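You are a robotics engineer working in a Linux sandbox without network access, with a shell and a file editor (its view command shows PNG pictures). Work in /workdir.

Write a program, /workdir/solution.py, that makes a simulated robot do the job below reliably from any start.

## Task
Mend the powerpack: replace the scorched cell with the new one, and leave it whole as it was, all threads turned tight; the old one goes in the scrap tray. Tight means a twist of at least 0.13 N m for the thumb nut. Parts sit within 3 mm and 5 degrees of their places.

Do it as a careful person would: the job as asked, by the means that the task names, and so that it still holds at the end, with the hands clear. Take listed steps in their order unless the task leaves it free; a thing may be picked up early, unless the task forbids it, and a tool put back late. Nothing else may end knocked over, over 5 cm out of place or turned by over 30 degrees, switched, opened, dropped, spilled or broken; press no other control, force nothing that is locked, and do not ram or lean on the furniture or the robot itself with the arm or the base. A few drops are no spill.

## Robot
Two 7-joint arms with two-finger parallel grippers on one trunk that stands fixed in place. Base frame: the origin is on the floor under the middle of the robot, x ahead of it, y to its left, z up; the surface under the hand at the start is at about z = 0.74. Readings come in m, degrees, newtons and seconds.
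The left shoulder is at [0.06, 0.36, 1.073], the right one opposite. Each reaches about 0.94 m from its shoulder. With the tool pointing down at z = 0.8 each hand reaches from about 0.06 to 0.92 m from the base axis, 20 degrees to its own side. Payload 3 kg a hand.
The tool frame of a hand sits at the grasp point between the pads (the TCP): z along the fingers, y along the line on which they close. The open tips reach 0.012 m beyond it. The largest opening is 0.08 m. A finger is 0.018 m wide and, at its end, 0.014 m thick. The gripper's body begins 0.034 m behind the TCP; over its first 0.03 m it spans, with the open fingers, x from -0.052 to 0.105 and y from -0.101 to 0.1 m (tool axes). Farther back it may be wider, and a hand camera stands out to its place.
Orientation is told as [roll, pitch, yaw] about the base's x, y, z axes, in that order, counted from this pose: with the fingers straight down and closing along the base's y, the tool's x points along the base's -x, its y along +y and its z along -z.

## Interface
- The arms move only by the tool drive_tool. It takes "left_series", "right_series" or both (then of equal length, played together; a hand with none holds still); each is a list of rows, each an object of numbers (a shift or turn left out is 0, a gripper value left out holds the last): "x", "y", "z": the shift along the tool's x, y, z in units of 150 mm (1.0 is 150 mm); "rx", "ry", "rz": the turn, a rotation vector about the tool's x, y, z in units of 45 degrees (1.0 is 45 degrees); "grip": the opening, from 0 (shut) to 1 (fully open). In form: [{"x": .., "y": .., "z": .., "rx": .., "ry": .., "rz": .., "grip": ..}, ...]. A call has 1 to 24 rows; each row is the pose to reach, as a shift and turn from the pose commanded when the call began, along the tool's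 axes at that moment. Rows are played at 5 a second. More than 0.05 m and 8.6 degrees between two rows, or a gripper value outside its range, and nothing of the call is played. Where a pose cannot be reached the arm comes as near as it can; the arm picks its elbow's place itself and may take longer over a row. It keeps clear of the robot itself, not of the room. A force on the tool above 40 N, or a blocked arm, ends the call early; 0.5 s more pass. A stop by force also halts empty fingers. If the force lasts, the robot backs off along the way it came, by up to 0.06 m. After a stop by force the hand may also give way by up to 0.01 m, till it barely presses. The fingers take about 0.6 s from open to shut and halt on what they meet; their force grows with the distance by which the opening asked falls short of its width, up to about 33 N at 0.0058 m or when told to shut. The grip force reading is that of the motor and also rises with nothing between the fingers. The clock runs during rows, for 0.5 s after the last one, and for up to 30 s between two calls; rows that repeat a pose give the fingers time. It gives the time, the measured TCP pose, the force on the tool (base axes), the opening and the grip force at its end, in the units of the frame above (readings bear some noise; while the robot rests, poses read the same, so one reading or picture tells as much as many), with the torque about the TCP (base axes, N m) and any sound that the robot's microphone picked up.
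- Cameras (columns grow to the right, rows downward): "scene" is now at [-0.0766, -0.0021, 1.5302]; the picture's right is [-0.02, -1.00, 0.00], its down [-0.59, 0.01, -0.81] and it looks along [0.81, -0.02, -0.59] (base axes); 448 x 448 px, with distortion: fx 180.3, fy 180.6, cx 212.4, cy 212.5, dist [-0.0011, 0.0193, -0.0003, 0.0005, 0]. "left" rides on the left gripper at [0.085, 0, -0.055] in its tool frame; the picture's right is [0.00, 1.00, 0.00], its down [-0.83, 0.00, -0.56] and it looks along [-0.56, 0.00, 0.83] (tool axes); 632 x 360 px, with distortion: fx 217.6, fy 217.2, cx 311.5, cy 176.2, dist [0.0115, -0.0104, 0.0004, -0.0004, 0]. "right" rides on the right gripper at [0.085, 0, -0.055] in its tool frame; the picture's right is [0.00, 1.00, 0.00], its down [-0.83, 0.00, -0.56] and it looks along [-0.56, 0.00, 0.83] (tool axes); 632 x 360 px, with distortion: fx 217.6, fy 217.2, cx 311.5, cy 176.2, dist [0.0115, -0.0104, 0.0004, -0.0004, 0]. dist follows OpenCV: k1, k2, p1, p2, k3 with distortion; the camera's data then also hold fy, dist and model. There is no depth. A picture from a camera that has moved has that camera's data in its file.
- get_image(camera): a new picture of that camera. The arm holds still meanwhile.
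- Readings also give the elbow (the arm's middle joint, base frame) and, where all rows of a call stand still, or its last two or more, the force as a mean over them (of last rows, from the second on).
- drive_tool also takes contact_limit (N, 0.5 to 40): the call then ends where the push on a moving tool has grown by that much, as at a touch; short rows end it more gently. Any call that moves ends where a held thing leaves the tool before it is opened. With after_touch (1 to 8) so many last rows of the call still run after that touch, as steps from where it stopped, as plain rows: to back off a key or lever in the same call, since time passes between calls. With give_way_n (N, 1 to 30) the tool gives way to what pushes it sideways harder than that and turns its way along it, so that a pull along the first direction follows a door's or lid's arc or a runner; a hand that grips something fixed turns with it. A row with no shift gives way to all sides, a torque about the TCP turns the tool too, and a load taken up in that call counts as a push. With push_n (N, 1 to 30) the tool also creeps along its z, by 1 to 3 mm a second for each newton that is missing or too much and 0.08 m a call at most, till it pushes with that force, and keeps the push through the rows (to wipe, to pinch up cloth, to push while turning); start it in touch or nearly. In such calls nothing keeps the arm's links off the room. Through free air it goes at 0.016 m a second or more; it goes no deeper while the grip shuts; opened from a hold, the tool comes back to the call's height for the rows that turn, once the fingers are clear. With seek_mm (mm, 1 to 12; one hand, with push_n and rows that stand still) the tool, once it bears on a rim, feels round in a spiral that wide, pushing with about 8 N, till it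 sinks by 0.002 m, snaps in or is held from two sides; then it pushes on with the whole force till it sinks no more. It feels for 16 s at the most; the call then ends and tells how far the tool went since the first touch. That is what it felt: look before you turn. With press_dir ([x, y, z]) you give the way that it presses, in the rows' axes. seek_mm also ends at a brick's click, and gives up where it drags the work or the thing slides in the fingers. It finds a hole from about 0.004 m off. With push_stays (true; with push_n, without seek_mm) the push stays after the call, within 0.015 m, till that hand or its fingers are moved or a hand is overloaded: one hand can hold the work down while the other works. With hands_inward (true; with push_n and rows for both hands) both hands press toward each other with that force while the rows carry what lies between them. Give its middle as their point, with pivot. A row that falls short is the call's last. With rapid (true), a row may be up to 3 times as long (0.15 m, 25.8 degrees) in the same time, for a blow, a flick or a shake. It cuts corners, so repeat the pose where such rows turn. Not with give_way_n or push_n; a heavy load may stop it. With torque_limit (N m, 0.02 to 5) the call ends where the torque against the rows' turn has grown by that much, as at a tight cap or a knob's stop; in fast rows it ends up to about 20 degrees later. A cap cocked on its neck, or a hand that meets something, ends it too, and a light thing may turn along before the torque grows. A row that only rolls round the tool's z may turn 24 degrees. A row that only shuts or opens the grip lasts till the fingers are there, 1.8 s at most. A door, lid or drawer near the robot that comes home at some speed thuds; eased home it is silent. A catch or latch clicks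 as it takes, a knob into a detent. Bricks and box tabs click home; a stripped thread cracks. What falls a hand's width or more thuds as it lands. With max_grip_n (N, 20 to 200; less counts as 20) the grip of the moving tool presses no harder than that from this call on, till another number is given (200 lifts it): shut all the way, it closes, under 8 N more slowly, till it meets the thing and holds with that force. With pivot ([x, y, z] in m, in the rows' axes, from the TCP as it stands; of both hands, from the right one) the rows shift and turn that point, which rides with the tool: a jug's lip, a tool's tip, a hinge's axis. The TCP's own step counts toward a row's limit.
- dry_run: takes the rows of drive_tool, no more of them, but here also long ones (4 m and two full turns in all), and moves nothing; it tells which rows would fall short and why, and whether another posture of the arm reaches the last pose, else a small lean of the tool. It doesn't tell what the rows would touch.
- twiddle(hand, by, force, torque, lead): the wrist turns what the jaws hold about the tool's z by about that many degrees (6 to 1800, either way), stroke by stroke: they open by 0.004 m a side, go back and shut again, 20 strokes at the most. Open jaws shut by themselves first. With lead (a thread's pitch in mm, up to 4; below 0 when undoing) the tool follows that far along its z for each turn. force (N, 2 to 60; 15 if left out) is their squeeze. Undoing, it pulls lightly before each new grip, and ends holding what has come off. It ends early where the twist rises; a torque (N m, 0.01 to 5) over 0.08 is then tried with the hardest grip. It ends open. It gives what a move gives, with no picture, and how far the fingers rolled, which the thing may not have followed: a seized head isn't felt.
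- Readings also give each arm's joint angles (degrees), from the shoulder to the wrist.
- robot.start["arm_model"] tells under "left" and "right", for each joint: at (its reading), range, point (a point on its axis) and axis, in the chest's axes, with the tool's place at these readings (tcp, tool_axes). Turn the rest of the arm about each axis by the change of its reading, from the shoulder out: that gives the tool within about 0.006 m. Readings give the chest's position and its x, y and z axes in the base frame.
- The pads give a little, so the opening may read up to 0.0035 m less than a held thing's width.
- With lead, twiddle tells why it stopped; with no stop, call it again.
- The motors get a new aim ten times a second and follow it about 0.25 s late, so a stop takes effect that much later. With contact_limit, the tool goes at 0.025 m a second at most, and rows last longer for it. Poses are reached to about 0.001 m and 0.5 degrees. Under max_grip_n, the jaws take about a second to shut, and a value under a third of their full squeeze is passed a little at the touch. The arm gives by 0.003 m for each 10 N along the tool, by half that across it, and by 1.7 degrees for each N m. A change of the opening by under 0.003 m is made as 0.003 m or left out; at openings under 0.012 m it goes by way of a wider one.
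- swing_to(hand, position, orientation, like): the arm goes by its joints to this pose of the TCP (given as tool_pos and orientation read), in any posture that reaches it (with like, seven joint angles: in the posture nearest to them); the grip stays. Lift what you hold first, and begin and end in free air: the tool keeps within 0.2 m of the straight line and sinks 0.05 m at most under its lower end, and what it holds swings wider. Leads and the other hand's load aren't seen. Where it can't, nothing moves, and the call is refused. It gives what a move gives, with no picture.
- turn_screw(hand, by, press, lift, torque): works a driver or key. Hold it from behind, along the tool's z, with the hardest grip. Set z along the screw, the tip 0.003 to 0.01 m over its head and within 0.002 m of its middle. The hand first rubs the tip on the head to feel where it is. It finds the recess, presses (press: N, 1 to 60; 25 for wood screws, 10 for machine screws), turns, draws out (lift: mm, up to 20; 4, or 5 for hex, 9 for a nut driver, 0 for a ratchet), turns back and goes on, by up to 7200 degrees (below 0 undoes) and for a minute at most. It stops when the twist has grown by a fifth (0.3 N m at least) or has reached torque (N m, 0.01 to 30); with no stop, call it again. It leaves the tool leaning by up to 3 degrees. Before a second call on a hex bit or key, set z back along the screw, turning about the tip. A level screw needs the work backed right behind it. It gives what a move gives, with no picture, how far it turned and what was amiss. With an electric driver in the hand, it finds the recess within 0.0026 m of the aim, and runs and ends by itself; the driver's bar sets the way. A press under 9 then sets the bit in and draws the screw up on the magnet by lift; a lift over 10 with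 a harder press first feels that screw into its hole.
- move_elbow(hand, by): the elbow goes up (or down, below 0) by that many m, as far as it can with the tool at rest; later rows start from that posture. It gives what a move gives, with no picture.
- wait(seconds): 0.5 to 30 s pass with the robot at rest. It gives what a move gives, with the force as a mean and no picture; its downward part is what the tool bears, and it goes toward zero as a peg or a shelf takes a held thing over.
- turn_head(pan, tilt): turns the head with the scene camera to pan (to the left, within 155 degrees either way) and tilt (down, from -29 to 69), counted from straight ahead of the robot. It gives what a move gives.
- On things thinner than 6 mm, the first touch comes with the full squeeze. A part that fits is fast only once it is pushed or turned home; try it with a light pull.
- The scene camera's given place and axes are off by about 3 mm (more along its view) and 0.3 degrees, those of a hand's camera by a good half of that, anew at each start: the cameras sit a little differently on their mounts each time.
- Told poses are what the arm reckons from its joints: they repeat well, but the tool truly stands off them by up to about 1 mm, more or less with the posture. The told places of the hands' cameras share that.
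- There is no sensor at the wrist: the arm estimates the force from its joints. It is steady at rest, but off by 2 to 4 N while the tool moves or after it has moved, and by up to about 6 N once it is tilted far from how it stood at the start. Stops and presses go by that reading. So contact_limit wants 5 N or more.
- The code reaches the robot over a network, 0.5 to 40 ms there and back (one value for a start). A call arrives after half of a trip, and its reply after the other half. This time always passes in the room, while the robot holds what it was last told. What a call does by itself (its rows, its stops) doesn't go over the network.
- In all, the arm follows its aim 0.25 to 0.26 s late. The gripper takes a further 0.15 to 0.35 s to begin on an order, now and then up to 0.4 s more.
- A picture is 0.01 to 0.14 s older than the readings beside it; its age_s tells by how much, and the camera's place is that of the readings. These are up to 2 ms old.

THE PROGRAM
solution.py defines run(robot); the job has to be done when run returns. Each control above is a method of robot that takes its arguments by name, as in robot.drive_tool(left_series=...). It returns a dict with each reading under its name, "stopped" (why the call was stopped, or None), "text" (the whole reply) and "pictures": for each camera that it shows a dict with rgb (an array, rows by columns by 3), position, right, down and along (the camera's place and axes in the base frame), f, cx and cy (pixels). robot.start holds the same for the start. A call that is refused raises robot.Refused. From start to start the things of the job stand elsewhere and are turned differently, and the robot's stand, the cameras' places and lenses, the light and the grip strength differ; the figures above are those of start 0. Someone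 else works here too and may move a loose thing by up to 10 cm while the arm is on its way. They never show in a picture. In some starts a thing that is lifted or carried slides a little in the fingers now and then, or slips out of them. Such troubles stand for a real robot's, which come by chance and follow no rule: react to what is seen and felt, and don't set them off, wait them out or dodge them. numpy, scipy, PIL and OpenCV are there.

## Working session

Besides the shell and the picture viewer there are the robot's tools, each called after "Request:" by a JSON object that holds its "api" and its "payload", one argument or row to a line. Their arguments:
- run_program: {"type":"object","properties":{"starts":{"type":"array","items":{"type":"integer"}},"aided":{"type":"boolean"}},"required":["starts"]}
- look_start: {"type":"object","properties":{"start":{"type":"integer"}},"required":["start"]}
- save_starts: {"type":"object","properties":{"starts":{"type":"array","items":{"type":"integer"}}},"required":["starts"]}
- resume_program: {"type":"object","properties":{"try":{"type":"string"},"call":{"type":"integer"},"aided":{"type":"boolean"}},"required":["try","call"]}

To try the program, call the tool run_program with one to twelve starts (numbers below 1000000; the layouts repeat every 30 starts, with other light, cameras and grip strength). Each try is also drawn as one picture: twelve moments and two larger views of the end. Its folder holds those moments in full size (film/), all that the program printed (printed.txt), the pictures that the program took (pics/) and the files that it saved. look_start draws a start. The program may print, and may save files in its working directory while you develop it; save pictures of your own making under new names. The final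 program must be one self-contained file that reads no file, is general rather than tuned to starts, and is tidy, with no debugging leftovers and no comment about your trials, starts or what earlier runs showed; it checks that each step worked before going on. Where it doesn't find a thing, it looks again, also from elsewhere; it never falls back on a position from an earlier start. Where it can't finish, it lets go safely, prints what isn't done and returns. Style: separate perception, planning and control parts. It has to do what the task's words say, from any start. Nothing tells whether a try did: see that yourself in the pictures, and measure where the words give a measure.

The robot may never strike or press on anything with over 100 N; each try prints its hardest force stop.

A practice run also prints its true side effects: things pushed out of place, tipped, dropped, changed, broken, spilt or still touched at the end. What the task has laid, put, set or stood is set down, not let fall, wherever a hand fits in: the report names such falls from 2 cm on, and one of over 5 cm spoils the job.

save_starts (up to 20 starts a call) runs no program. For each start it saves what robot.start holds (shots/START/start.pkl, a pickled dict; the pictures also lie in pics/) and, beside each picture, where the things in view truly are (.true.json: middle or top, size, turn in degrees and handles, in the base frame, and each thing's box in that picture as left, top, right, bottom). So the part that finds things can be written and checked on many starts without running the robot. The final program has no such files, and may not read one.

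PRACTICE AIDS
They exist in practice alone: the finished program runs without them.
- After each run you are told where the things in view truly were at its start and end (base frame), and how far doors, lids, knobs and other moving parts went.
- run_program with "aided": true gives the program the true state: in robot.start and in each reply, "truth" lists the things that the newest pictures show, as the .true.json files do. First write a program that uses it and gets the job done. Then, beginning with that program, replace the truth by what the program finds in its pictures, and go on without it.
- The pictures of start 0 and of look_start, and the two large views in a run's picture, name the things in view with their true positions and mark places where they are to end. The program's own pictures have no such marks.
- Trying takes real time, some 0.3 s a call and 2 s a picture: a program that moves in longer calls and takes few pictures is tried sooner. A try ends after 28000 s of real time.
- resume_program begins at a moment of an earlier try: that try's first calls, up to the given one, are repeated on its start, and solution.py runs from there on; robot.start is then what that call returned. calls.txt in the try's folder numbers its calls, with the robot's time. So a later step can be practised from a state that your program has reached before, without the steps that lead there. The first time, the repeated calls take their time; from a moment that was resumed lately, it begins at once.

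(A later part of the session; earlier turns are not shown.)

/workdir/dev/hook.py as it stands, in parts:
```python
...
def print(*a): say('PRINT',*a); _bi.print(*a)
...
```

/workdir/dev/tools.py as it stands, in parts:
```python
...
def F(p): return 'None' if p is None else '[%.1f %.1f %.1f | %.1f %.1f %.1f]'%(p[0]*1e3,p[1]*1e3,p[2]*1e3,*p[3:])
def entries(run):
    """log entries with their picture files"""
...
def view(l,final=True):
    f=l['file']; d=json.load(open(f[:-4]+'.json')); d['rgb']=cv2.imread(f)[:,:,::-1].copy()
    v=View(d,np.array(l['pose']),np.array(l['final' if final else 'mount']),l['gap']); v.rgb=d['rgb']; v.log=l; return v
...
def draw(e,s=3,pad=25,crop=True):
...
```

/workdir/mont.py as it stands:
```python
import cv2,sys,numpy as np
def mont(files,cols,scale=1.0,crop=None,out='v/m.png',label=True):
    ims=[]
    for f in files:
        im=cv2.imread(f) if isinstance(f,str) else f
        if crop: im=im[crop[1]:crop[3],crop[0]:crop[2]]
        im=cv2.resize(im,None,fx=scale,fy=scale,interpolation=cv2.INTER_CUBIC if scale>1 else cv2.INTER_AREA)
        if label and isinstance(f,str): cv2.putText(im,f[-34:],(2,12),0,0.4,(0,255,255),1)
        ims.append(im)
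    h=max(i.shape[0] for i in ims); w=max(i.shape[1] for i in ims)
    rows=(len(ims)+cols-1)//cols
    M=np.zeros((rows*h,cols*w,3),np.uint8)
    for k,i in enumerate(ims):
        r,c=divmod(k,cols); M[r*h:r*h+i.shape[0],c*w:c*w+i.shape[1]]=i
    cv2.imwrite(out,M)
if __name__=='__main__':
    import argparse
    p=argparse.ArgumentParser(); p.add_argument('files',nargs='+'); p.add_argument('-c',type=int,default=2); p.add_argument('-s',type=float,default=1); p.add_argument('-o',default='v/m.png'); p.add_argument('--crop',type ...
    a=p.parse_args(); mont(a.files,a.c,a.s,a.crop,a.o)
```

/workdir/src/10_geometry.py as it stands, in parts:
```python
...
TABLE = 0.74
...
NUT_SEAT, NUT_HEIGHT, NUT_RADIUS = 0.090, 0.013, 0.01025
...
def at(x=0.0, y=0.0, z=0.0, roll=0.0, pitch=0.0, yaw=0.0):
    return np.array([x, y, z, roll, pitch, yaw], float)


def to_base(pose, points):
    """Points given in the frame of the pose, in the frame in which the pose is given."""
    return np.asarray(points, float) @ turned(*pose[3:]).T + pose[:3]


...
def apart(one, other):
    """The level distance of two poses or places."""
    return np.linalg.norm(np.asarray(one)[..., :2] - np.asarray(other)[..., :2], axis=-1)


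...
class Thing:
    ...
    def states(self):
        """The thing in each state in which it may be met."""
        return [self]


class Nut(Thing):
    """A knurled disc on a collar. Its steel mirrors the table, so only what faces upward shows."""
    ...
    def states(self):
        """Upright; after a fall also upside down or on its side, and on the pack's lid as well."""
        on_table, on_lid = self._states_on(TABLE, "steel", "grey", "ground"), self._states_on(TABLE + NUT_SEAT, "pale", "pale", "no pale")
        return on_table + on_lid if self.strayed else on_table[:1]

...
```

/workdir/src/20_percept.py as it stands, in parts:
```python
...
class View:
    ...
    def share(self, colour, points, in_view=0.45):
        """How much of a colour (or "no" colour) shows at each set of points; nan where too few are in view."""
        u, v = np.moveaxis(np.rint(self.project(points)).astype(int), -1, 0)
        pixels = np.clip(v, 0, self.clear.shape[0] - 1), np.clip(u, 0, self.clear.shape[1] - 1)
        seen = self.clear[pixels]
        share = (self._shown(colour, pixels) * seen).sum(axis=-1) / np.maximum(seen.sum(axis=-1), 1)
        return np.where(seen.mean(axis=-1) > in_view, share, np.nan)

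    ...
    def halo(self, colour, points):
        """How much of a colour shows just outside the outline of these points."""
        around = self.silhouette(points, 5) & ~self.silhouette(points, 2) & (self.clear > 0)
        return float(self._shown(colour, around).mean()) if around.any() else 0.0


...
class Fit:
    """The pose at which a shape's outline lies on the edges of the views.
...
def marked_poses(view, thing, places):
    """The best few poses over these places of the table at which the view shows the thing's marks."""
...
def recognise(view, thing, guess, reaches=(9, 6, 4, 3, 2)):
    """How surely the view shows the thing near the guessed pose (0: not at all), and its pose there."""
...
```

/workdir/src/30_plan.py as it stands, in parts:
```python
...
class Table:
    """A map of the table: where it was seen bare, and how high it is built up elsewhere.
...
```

```bash
cd /workdir && cat dev/w4.py dev/tools.py dev/ed.py; awk '/#43[0-9]/{f=1} f' runs/046_start5/trace.txt | cut -c1-190 | head -70
```

```text
from tools import *
ims=[]
run=sys.argv[1]; a,b=int(sys.argv[2]),int(sys.argv[3])
for l in entries(run):
    if not a<=l['n']<=b: continue
    t=true(l,'thumb nut',l['pose']); v=view(l)
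    if t is None: continue
    u=v.project(np.array([t['centre']]))[0].astype(int); im=cv2.copyMakeBorder(cv2.imread(l['file']),50,50,50,50,0)[u[1]+15:u[1]+85,u[0]+15:u[0]+85]
    if im.shape[:2]!=(70,70): continue
    im=cv2.resize(im,None,fx=4,fy=4,interpolation=cv2.INTER_CUBIC); cv2.putText(im,'#%d t%s y%d z%d'%(l['n'],t['tilt'],l['pose'][5],l['pose'][2]*1000),(2,12),0,0.45,(0,255,255),1); ims.append(im)
mont(ims,5,1.0,out='/workdir/v/a.png')
import json,glob,os,sys
import numpy as np, cv2
np.set_printoptions(suppress=True,linewidth=200,precision=2)
src=''.join(open(f).read() for f in sorted(glob.glob('/workdir/src/*.py')))
exec(compile(src,'src','exec'),globals())
def F(p): return 'None' if p is None else '[%.1f %.1f %.1f | %.1f %.1f %.1f]'%(p[0]*1e3,p[1]*1e3,p[2]*1e3,*p[3:])
def entries(run):
    """log entries with their picture files"""
    run=run if '/' in run else '/workdir/runs/'+run
    log=json.load(open(run+'/log.json'))
    fs={s:[f for f in sorted(glob.glob(run+'/pics/*_%s.png'%s),key=lambda f:int(os.path.basename(f).split('_')[0])) if not os.path.basename(f).startswith('000_')] for s in ('left','right')}
    for s in fs:
        L=[l for l in log if l['side']==s]
        if len(L)==len(fs[s]):
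            for l,f in zip(L,fs[s]): l['file']=f
        else:
            P=[(f,np.array(json.load(open(f[:-4]+'.json'))['position'])) for f in fs[s]]; k=0
            for l in L:
                eye=to_base(np.array(l['pose']),View.EYE)
                while k<len(P) and np.linalg.norm(P[k][1]-eye)>0.006: k+=1
                if k<len(P): l['file']=P[k][0]; k+=1
    last={s:[l for l in log if l['side']==s][-1]['mount'] for s in fs if any(l['side']==s for l in log)}
    for l in log: l['final']=last[l['side']]; l['by']=[x for x in l['by'] if x!='_look2']
    return [l for l in log if 'file' in l]
def view(l,final=True):
    f=l['file']; d=json.load(open(f[:-4]+'.json')); d['rgb']=cv2.imread(f)[:,:,::-1].copy()
    v=View(d,np.array(l['pose']),np.array(l['final' if final else 'mount']),l['gap']); v.rgb=d['rgb']; v.log=l; return v
def true(l,name,near=None):
    c=[x for x in l['truth'] or [] if x['name']==name and 'centre' in x]
    if near is not None: c.sort(key=lambda x:np.hypot(x['centre'][0]-near[0],x['centre'][1]-near[1]))
    return c[0] if c else None
def draw(e,s=3,pad=25,crop=True):
    im=cv2.resize(e.view.rgb[:,:,::-1],None,fx=s,fy=s,interpolation=cv2.INTER_CUBIC)
    q=lambda p:tuple(np.int32(np.round(((p+0.5)*s-0.5)*16)).tolist())
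    for p,n,o,st in zip(e.pixels,e.normal,e.offset,e.strength):
        cv2.circle(im,q(p),16,(0,255,0) if st>0.3 and abs(o)<1.2 else (0,0,255),-1,cv2.LINE_AA,4)
        if st>0.3: cv2.line(im,q(p),q(p+n*o*4),(0,255,255),1,cv2.LINE_AA,4)
    if crop and len(e.pixels):
        l,t=np.maximum(0,(e.pixels.min(0)-pad)*s).astype(int); r,b=((e.pixels.max(0)+pad)*s).astype(int); im=im[t:b,l:r]
    return im
sys.path.insert(0,'/workdir')
from mont import mont
def sub(f,a,b):
    s=open(f).read(); assert s.count(a)==1,(f,a,s.count(a)); open(f,'w').write(s.replace(a,b))
def between(f,a,b,new):
    s=open(f).read(); i=s.index(a); j=s.index(b,i); open(f,'w').write(s[:i]+new+s[j:])
G,P,L,C,J=('/workdir/src/'+n+'.py' for n in ('10_geometry','20_percept','30_plan','40_control','50_job'))
1260.3   #435 pack [559.9 53.9 740.0 | 0.0 0.0 87.8] lid {} true [0.56, 0.054, 0.79] yaw -92.0 tilt 0
1260.3 #435 replace_nut -1
1260.3 #435 pick_up thumb nut None
1267.2   #439 sight thumb nut True [443.9 10.4 753.0 | 0.0 -180.0 0.0] true [0.439, 0.013, 0.751] yaw 2.0 tilt 90
1274.3   #443 sight thumb nut True [439.9 20.0 750.2 | 0.0 -90.0 90.7] true [0.439, 0.013, 0.751] yaw 2.0 tilt 90
1281.3   #447 sight thumb nut False [439.9 20.0 750.2 | 0.0 -90.0 90.7] true [0.439, 0.013, 0.751] yaw 2.0 tilt 90
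1281.3 #447 search thumb nut
1286.9   #450 sight thumb nut True [553.1 131.3 753.0 | 0.0 -180.0 0.0] true [0.547, 0.123, 0.754] yaw 87.0 tilt 0
1293.9   #454 sight thumb nut False [553.1 131.3 753.0 | 0.0 -180.0 0.0] true [0.547, 0.123, 0.754] yaw 87.0 tilt 0
1299.1   #458 sight thumb nut False [553.1 131.3 753.0 | 0.0 -180.0 0.0] true [0.547, 0.123, 0.754] yaw 87.0 tilt 0
1299.1   #458 sight thumb nut False [439.9 20.0 750.2 | 0.0 -90.0 90.7] true [0.439, 0.013, 0.751] yaw 2.0 tilt 90
1304.6   #461 sight thumb nut False [439.9 20.0 750.2 | 0.0 -90.0 90.7] true [0.439, 0.013, 0.751] yaw 2.0 tilt 90
1312.8   #464 sight thumb nut True [552.9 214.5 750.2 | 0.0 -90.0 -0.4] true [0.547, 0.123, 0.754] yaw 87.0 tilt 0
1321.4   #468 sight thumb nut False [552.9 214.5 750.2 | 0.0 -90.0 -0.4] true [0.547, 0.123, 0.754] yaw 87.0 tilt 0
1329.8   #472 sight thumb nut True [549.9 120.4 840.2 | 0.0 -90.0 224.4] true [0.547, 0.123, 0.754] yaw 87.0 tilt 0
1334.4   #475 sight thumb nut False [549.9 120.4 840.2 | 0.0 -90.0 224.4] true [0.547, 0.123, 0.754] yaw 87.0 tilt 0
1334.4 #475 search thumb nut
1339.1   #478 sight thumb nut False [549.9 120.4 840.2 | 0.0 -90.0 224.4] true [0.547, 0.123, 0.754] yaw 87.0 tilt 0
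1344.0   #480 sight thumb nut False [549.9 120.4 840.2 | 0.0 -90.0 224.4] true [0.547, 0.123, 0.754] yaw 87.0 tilt 0
1351.6   #483 sight thumb nut True [445.5 5.6 750.2 | 0.0 -90.0 315.7] true [0.439, 0.013, 0.751] yaw 2.0 tilt 90
1360.3   #487 sight thumb nut True [439.1 20.3 750.2 | 0.0 -90.0 93.9] true [0.439, 0.013, 0.751] yaw 2.0 tilt 90
1368.5   #491 sight thumb nut False [439.1 20.3 750.2 | 0.0 -90.0 93.9] true [0.439, 0.013, 0.751] yaw 2.0 tilt 90
1368.5 #491 search thumb nut
1374.2   #494 sight thumb nut True [552.3 129.8 753.0 | 0.0 -180.0 0.0] true [0.547, 0.123, 0.754] yaw 87.0 tilt 0
1381.6   #498 sight thumb nut False [552.3 129.8 753.0 | 0.0 -180.0 0.0] true [0.547, 0.123, 0.754] yaw 87.0 tilt 0
1386.1   #502 sight thumb nut False [552.3 129.8 753.0 | 0.0 -180.0 0.0] true [0.547, 0.123, 0.754] yaw 87.0 tilt 0
1386.1   #502 sight thumb nut False [439.1 20.3 750.2 | 0.0 -90.0 93.9] true [0.439, 0.013, 0.751] yaw 2.0 tilt 90
1391.0   #505 sight thumb nut False [439.1 20.3 750.2 | 0.0 -90.0 93.9] true [0.439, 0.013, 0.751] yaw 2.0 tilt 90
1399.2   #508 sight thumb nut True [552.5 183.2 750.2 | 0.0 -90.0 -0.5] true [0.547, 0.123, 0.754] yaw 87.0 tilt 0
1408.5   #512 sight thumb nut False [552.5 183.2 750.2 | 0.0 -90.0 -0.5] true [0.547, 0.123, 0.754] yaw 87.0 tilt 0
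1416.8   #516 sight thumb nut False [552.5 183.2 750.2 | 0.0 -90.0 -0.5] true [0.547, 0.123, 0.754] yaw 87.0 tilt 0
1416.8   #516 sight thumb nut True [536.3 211.1 750.2 | 0.0 -90.0 180.6] true [0.547, 0.123, 0.754] yaw 87.0 tilt 0
1427.0   #520 sight thumb nut False [536.3 211.1 750.2 | 0.0 -90.0 180.6] true [0.547, 0.123, 0.754] yaw 87.0 tilt 0
1435.3   #524 sight thumb nut False [536.3 211.1 750.2 | 0.0 -90.0 180.6] true [0.547, 0.123, 0.754] yaw 87.0 tilt 0
1435.3   #524 sight thumb nut False [439.1 20.3 750.2 | 0.0 -90.0 93.9] true [0.439, 0.013, 0.751] yaw 2.0 tilt 90
1442.0   #527 sight thumb nut True [529.2 39.6 840.2 | 0.0 -90.0 207.5] true [0.547, 0.123, 0.754] yaw 87.0 tilt 0
1448.3   #530 sight thumb nut True [436.9 20.2 750.2 | 0.0 -90.0 93.1] true [0.439, 0.013, 0.751] yaw 2.0 tilt 90
1448.3 PRINT While trying to screw the first thumb nut on: the thumb nut is not seen in one place.
1452.6   #532 pack [559.9 53.9 740.0 | 0.0 0.0 87.9] lid {} true [0.56, 0.054, 0.79] yaw -92.0 tilt 0
1452.6 #532 search thumb nut
1457.5   #535 sight thumb nut True [552.8 129.5 753.0 | 0.0 -180.0 0.0] true [0.547, 0.123, 0.754] yaw 87.0 tilt 0
1464.7   #539 sight thumb nut False [552.8 129.5 753.0 | 0.0 -180.0 0.0] true [0.547, 0.123, 0.754] yaw 87.0 tilt 0
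1469.4   #543 sight thumb nut False [552.8 129.5 753.0 | 0.0 -180.0 0.0] true [0.547, 0.123, 0.754] yaw 87.0 tilt 0
1469.4   #543 sight thumb nut True [436.3 19.5 750.2 | 0.0 -90.0 96.9] true [0.439, 0.013, 0.751] yaw 2.0 tilt 90
1478.1   #547 sight thumb nut True [438.7 20.0 750.2 | 0.0 -90.0 94.9] true [0.439, 0.013, 0.751] yaw 2.0 tilt 90
1478.1 #547 replace_nut -1
1478.1 #547 pick_up thumb nut None
1486.4   #551 sight thumb nut True [443.6 11.0 753.0 | 0.0 -180.0 0.0] true [0.439, 0.013, 0.751] yaw 2.0 tilt 90
1493.4   #555 sight thumb nut True [439.8 20.2 750.2 | 0.0 -90.0 91.6] true [0.439, 0.013, 0.751] yaw 2.0 tilt 90
1500.4   #559 sight thumb nut False [439.8 20.2 750.2 | 0.0 -90.0 91.6] true [0.439, 0.013, 0.751] yaw 2.0 tilt 90
1500.4 #559 search thumb nut
1506.1   #562 sight thumb nut True [553.1 131.1 753.0 | 0.0 -180.0 0.0] true [0.547, 0.123, 0.754] yaw 87.0 tilt 0
1512.6   #566 sight thumb nut False [553.1 131.1 753.0 | 0.0 -180.0 0.0] true [0.547, 0.123, 0.754] yaw 87.0 tilt 0
1517.7   #570 sight thumb nut False [553.1 131.1 753.0 | 0.0 -180.0 0.0] true [0.547, 0.123, 0.754] yaw 87.0 tilt 0
1517.7   #570 sight thumb nut True [437.4 3.1 750.2 | 0.0 -90.0 278.2] true [0.439, 0.013, 0.751] yaw 2.0 tilt 90
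1526.3   #574 sight thumb nut True [439.3 20.0 750.2 | 0.0 -90.0 93.6] true [0.439, 0.013, 0.751] yaw 2.0 tilt 90
1533.5   #578 sight thumb nut True [438.3 3.7 750.2 | 0.0 -90.0 271.6] true [0.439, 0.013, 0.751] yaw 2.0 tilt 90
1539.5   #582 take r 0.0129 [-0.3 -7.3 -3.5 | -90.0 -89.7 -0.0] hand -0 2
1542.6 #585 set_down [420.0 52.0 750.2 | 0.0 -90.0 0.0]
1555.6   #590 touch 6.7 over 745.8 [412.8 52.3 752.5 | 0.0 -0.1 90.1]
1560.4   #594 sight thumb nut True [406.3 55.3 750.2 | 0.0 -90.0 179.5] true [0.412, 0.054, 0.751] yaw 90.0 tilt 90
1562.0 #595 pick_up thumb nut None
1568.8   #598 sight thumb nut True [406.3 53.6 750.2 | 0.0 -90.0 182.0] true [0.412, 0.054, 0.751] yaw 90.0 tilt 90
1576.5   #604 take r 0.0195 [-6.4 0.0 -3.5 | 180.0 -89.7 0.0] hand -0 2
1579.6 #607 set_down [420.0 52.0 750.2 | 0.0 -90.0 0.0]
1595.0   #613 touch 7.6 over 745.8 [413.6 52.2 753.4 | 0.2 -0.3 179.7]
1599.3   #617 sight thumb nut True [420.2 52.4 750.2 | 0.0 -90.0 -4.5] true [0.414, 0.052, 0.75] yaw -91.0 tilt 90
1601.0 #618 pick_up thumb nut None
1610.8   #622 sight thumb nut True [420.5 52.0 750.2 | 0.0 -90.0 -1.5] true [0.414, 0.052, 0.75] yaw -91.0 tilt 90
1624.1   #630 take r 0.0196 [5.5 0.0 -10.8 | 0.0 -60.0 -0.0] hand -30 -2
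```

```bash
cd /workdir/dev && python3 w4.py 046_start5 435 600 && awk '/#630/{f=1} f' ../runs/046_start5/trace.txt | cut -c1-170 | head -30
```

```text
1624.1   #630 take r 0.0196 [5.5 0.0 -10.8 | 0.0 -60.0 -0.0] hand -30 -2
1627.2 #633 set_down [420.0 52.0 743.3 | 0.0 -15.0 90.0]
1641.7   #639 touch 8.6 over 746.8 [419.6 56.5 755.4 | 0.3 45.1 90.3]
1652.2   #646 sight thumb nut True [420.2 56.0 740.0 | 0.0 0.0 0.0] true [0.42, 0.055, 0.746] yaw -16.0 tilt 0
1653.9 #647 pick_up thumb nut None
1659.5   #650 sight thumb nut True [420.0 55.1 740.0 | 0.0 0.0 0.0] true [0.42, 0.055, 0.746] yaw -16.0 tilt 0
1664.7   #654 take r 0.0201 [-0.3 -0.0 -14.1 | 0.0 -0.0 0.0] hand 0 45
1666.0 #655 seat [-63.0 0.0 95.0 | 0.0 0.0 0.0] 0.099 0.002
1673.1   #661 hold same [-0.3 -0.0 -14.1 | 0.0 -0.0 0.0] centre [557.   -9.2 871.6] true [0.557, -0.009, 0.872] yaw 3.0 tilt 0
1677.1   #664 touch 6.4 over 842.1 [557.6 -9.1 848.5 | 0.0 0.1 87.7]
1741.4   #667 twiddle 1080.0 0.12 -> 1080.0 [0.555, -0.0108, 0.8458] [-0.1, 0.2, -92.6] None
1802.8   #670 twiddle 900.0 0.12 -> 900.0 [0.5542, -0.0105, 0.8442] [0.0, 0.7, -93.1] None
1811.9   #677 pack [561.1 53.1 740.0 | 0.0 0.0 88.0] lid {-1: 1.1} true [0.561, 0.053, 0.79] yaw -91.0 tilt 0
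1811.9 #677 replace_nut 1
1811.9 #677 pick_up thumb nut None
1811.9 end
```

View /workdir/v/a.png

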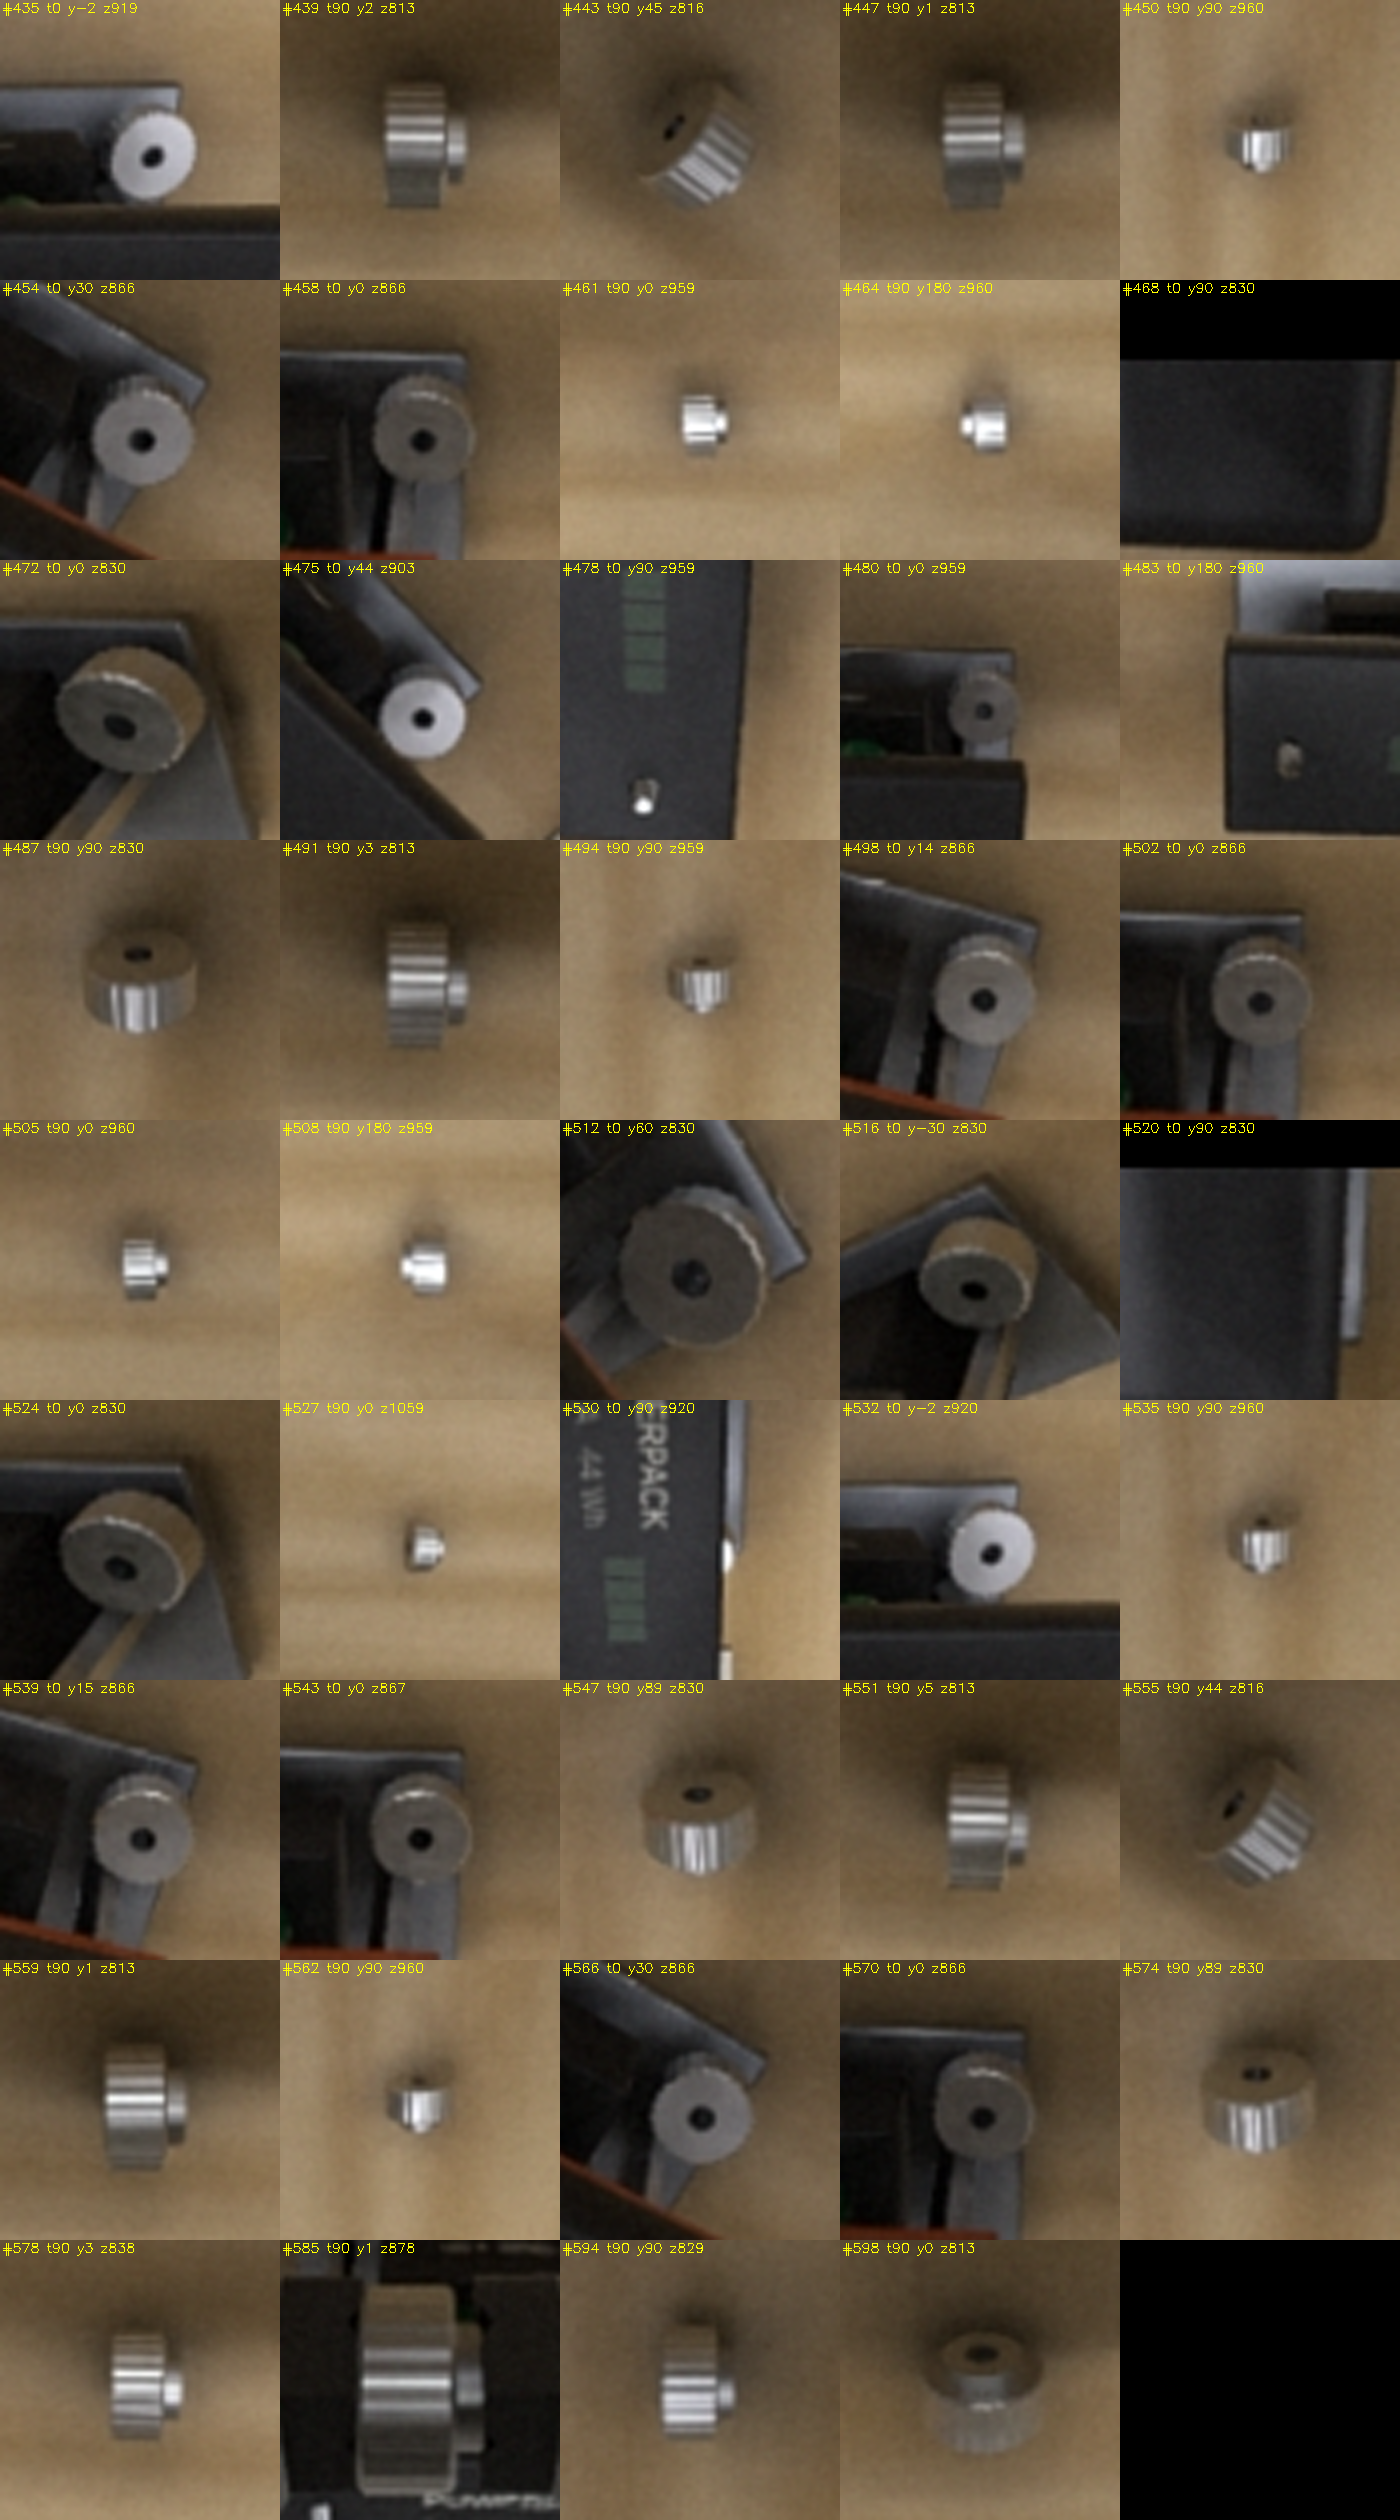

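```bash
cd /workdir/dev && cat n1.py | head -60; cat > n5.py <<'E'
from tools import *
ims=[]
for l in entries('046_start5'):
    if l['n'] not in (439,443,447,450,461,464,483,487,491,505,551,559,574,578): continue
    v=view(l); n=Nut('n'); n.strayed=True
    g=at(0.4393,0.020,TABLE+NUT_RADIUS,0,-90,92)
    st=n.states()[2]
    for name,gg in (('true',g),('flip',at(0.4385,0.0037,TABLE+NUT_RADIUS,0,-90,272))):
        fit=Fit([v],st.shape,gg,st.play,reaches=(6,4,3,2))
        print(l['n'],name,F(fit.pose),'sup %.2f seen %.0f'%(fit.support,fit.seen),[round(float(v.share(c,to_base(fit.pose,p))),2) for c,le,p in st.marks],'halo %.2f'%v.halo(st.surround,to_base(fit.pose,st.hull)),'-> %.2f'%recognise(v,st,gg,(6,4,3,2))[0])
        if name=='true': ims.append(cv2.resize(draw(fit.edges[0],6,14),(280,280)))
    pl=Table.POINTS[apart(Table.POINTS,g)<0.03]
    print('    ',[(k,['%.2f %s'%(lambda r:(r[0],F(r[1])))(recognise(v,s,q,(6,4,3,2))) for q in marked_poses(v,s,pl[:,:2]) if recognise(v,s,q,(6,4,3,2))[0]>0.3][:3]) for k,s in enumerate(n.states()[:3])])
mont(ims,5,1.0,out='/workdir/v/a.png')
E
python3 n5.py
```

```text
from tools import *
import collections,pickle
# all views with a nut on the table or lid in truth; detect each state near it
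rows=[]
for r in sorted(sum([glob.glob('/workdir/runs/%s_*'%k) for k in sys.argv[1].split(',')],[])):
    for l in entries(r):
        ts=[t for t in l['truth'] or [] if t['name']=='thumb nut' and 'centre' in t and t['centre'][2]<0.76 and (t['tilt']>5 or l['n']%4==0)]
        if not ts or l['held']: continue
        v=view(l)
        for t in ts:
            c=np.array(t['centre']); u=v.project(c[None])[0]
            if not v.sample(v.clear,u[None])[0]>0.9: continue
            nut=Nut('n'); nut.strayed=True; pl=Table.POINTS[apart(Table.POINTS,c)<0.03][:,:2]
            out=[]
            for st in nut.states():
                s=max([recognise(v,st,g,(6,4,3,2)) for g in marked_poses(v,st,pl)],key=lambda s:s[0],default=(0,None))
                out.append((round(float(s[0]),2),None if s[1] is None else round(float(apart(st.but(pose=s[1]).middle,c))*1e3,1),None if s[1] is None else round(s[1][5])))
            rows.append((os.path.basename(r),l['n'],t['tilt'],t['yaw'],round(np.linalg.norm(v.placed()[0]-c),2),out,c))
pickle.dump(rows,open('/tmp/n1.pkl','wb'))
for k,(a,b) in dict(up=(0,10),side=(70,110),down=(170,181)).items():
    R=[x for x in rows if a<=x[2]<b]
    for near in (1,0):
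        Q=[x for x in R if (x[4]<0.22)==near]
        print(k,'near' if near else 'far',len(Q),collections.Counter(int(np.argmax([x[5][0][0],x[5][1][0],x[5][2][0]*0.8])) if max(o[0] for o in x[5])>0.4 else -1 for x in Q))
for x in rows:
    if x[2]>5 and x[4]<0.22: print(*x[:6])
439 true [440.2 20.4 750.2 | 0.0 -90.0 95.5] sup 0.54 seen 23 [0.97, 0.9, 1.0] halo 0.77 -> 0.31
439 flip [439.8 4.4 750.2 | 0.0 -90.0 278.1] sup 0.56 seen 33 [1.0, 0.79, 1.0] halo 0.72 -> 0.31
     [(0, []), (1, ['0.40 [443.9 10.4 753.0 | 0.0 -180.0 0.0]']), (2, ['0.31 [439.9 20.4 750.2 | 0.0 -90.0 95.4]'])]
443 true [440.4 20.0 750.2 | 0.0 -90.0 89.2] sup 0.90 seen 35 [1.0, 0.98, 1.0] halo 0.98 -> 0.58
443 flip [439.3 3.9 750.2 | 0.0 -90.0 275.9] sup 0.56 seen 32 [1.0, 0.84, 1.0] halo 0.99 -> 0.36
     [(0, []), (1, []), (2, ['0.58 [440.7 20.0 750.2 | 0.0 -90.0 88.3]', '0.38 [440.7 4.4 750.2 | 0.0 -90.0 274.1]', '0.60 [439.9 20.0 750.2 | 0.0 -90.0 90.7]'])]
447 true [439.3 20.2 750.2 | 0.0 -90.0 90.8] sup 0.41 seen 23 [1.0, 0.85, 1.0] halo 0.73 -> 0.23
447 flip [438.2 4.1 750.2 | 0.0 -90.0 273.7] sup 0.42 seen 33 [1.0, 0.72, 1.0] halo 0.68 -> 0.22
     [(0, []), (1, []), (2, [])]
450 true [439.2 20.0 750.2 | 0.0 -90.0 91.2] sup 0.60 seen 24 [1.0, 0.66, 1.0] halo 1.00 -> 0.39
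450 flip [438.6 3.5 750.2 | 0.0 -90.0 275.7] sup 0.59 seen 24 [1.0, 0.73, 1.0] halo 0.99 -> 0.38
     [(0, []), (1, []), (2, ['0.39 [437.9 3.5 750.2 | 0.0 -90.0 278.1]', '0.32 [434.0 19.3 750.2 | 0.0 -90.0 101.7]', '0.35 [441.3 3.6 750.2 | 0.0 -90.0 264.4]'])]
461 true [439.2 19.6 750.2 | 0.0 -90.0 93.9] sup 0.72 seen 25 [1.0, 0.47, 0.99] halo 1.00 -> 0.47
461 flip [438.4 3.2 750.2 | 0.0 -90.0 273.4] sup 0.64 seen 25 [1.0, 0.38, 1.0] halo 0.99 -> 0.00
     [(0, []), (1, []), (2, ['0.32 [443.6 19.9 750.2 | 0.0 -90.0 93.4]', '0.36 [443.9 3.6 750.2 | 0.0 -90.0 274.1]', '0.42 [438.8 3.2 750.2 | 0.0 -90.0 272.3]'])]
464 true [439.3 19.7 750.2 | 0.0 -90.0 92.8] sup 0.88 seen 19 [1.0, 0.54, 1.0] halo 1.00 -> 0.57
464 flip [438.6 3.4 750.2 | 0.0 -90.0 274.1] sup 0.92 seen 18 [1.0, 0.7, 1.0] halo 0.98 -> 0.59
     [(0, []), (1, []), (2, ['0.51 [433.9 19.2 750.2 | 0.0 -90.0 95.2]', '0.58 [438.3 3.2 750.2 | 0.0 -90.0 276.3]', '0.35 [447.7 7.4 750.2 | 0.0 -90.0 355.5]'])]
483 true [437.9 20.4 750.2 | 0.0 -90.0 77.8] sup 0.87 seen 20 [0.82, 0.75, 1.0] halo 1.00 -> 0.57
483 flip [438.9 3.5 750.2 | 0.0 -90.0 270.9] sup 0.71 seen 20 [1.0, 0.6, 1.0] halo 1.00 -> 0.46
     [(0, []), (1, []), (2, ['0.40 [436.2 19.4 750.2 | 0.0 -90.0 135.3]', '0.54 [445.5 5.6 750.2 | 0.0 -90.0 315.7]', '0.46 [434.1 17.0 750.2 | 0.0 -90.0 141.7]'])]
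487 true [439.6 20.3 750.2 | 0.0 -90.0 92.1] sup 0.97 seen 33 [1.0, 1.0, 1.0] halo 1.00 -> 0.63
487 flip [440.4 4.0 750.2 | 0.0 -90.0 270.9] sup 0.64 seen 33 [1.0, 1.0, 1.0] halo 1.00 -> 0.42
     [(0, []), (1, []), (2, ['0.63 [439.8 20.3 750.2 | 0.0 -90.0 91.2]', '0.63 [439.3 20.3 750.2 | 0.0 -90.0 93.3]', '0.40 [440.6 4.1 750.2 | 0.0 -90.0 268.4]'])]
491 true [440.1 19.8 750.2 | 0.0 -90.0 91.0] sup 0.69 seen 23 [1.0, 0.86, 1.0] halo 0.73 -> 0.38
491 flip [438.8 3.5 750.2 | 0.0 -90.0 270.5] sup 0.68 seen 23 [1.0, 0.71, 1.0] halo 0.66 -> 0.36
     [(0, []), (1, []), (2, ['0.32 [442.1 19.7 750.2 | 0.0 -90.0 89.2]', '0.35 [431.3 19.7 750.2 | 0.0 -90.0 96.6]', '0.38 [436.0 3.5 750.2 | 0.0 -90.0 273.2]'])]
505 true [439.3 19.8 750.2 | 0.0 -90.0 92.9] sup 0.78 seen 25 [1.0, 0.47, 0.99] halo 1.00 -> 0.51
505 flip [438.4 3.4 750.2 | 0.0 -90.0 272.1] sup 0.74 seen 25 [1.0, 0.41, 0.99] halo 0.98 -> 0.48
     [(0, []), (1, []), (2, ['0.36 [444.1 3.5 750.2 | 0.0 -90.0 272.1]', '0.36 [444.0 19.7 750.2 | 0.0 -90.0 91.6]', '0.44 [440.0 3.5 750.2 | 0.0 -90.0 272.1]'])]
551 true [440.1 20.4 750.2 | 0.0 -90.0 94.2] sup 0.68 seen 23 [0.97, 0.87, 1.0] halo 0.72 -> 0.38
551 flip [439.4 4.0 750.2 | 0.0 -90.0 273.3] sup 0.73 seen 23 [1.0, 0.71, 1.0] halo 0.65 -> 0.38
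     [(0, []), (1, ['0.40 [443.6 11.0 753.0 | 0.0 -180.0 0.0]']), (2, ['0.37 [437.4 3.9 750.2 | 0.0 -90.0 273.9]', '0.35 [432.5 20.0 750.2 | 0.0 -90.0 95.1]', '0.34 [434.7 3.7 750.2 | 0.0 -90.0 274.3]'])]
559 true [441.0 20.9 750.2 | 0.0 -90.0 98.8] sup 0.61 seen 33 [0.78, 0.96, 1.0] halo 0.75 -> 0.34
559 flip [440.2 4.3 750.2 | 0.0 -90.0 275.6] sup 0.69 seen 33 [1.0, 0.77, 1.0] halo 0.65 -> 0.36
     [(0, []), (1, []), (2, ['0.34 [443.8 20.5 750.2 | 0.0 -90.0 93.5]', '0.36 [437.9 4.2 750.2 | 0.0 -90.0 275.5]', '0.38 [441.6 20.5 750.2 | 0.0 -90.0 94.9]'])]
574 true [439.4 20.0 750.2 | 0.0 -90.0 93.3] sup 0.96 seen 35 [1.0, 1.0, 1.0] halo 1.00 -> 0.62
574 flip [440.3 3.7 750.2 | 0.0 -90.0 273.6] sup 0.66 seen 35 [1.0, 1.0, 1.0] halo 1.00 -> 0.43
     [(0, []), (1, []), (2, ['0.62 [439.7 20.0 750.2 | 0.0 -90.0 91.7]', '0.64 [439.3 20.0 750.2 | 0.0 -90.0 93.6]', '0.43 [440.3 3.7 750.2 | 0.0 -90.0 272.8]'])]
578 true [439.9 20.0 750.2 | 0.0 -90.0 92.2] sup 0.79 seen 23 [1.0, 0.76, 1.0] halo 0.95 -> 0.50
578 flip [438.8 3.7 750.2 | 0.0 -90.0 272.1] sup 0.79 seen 23 [1.0, 0.66, 1.0] halo 0.92 -> 0.49
     [(0, []), (1, ['0.46 [442.3 10.7 753.0 | 0.0 -180.0 0.0]']), (2, ['0.35 [442.3 19.9 750.2 | 0.0 -90.0 89.4]', '0.49 [438.3 3.7 750.2 | 0.0 -90.0 271.6]', '0.33 [430.4 19.8 750.2 | 0.0 -90.0 95.4]'])]
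```

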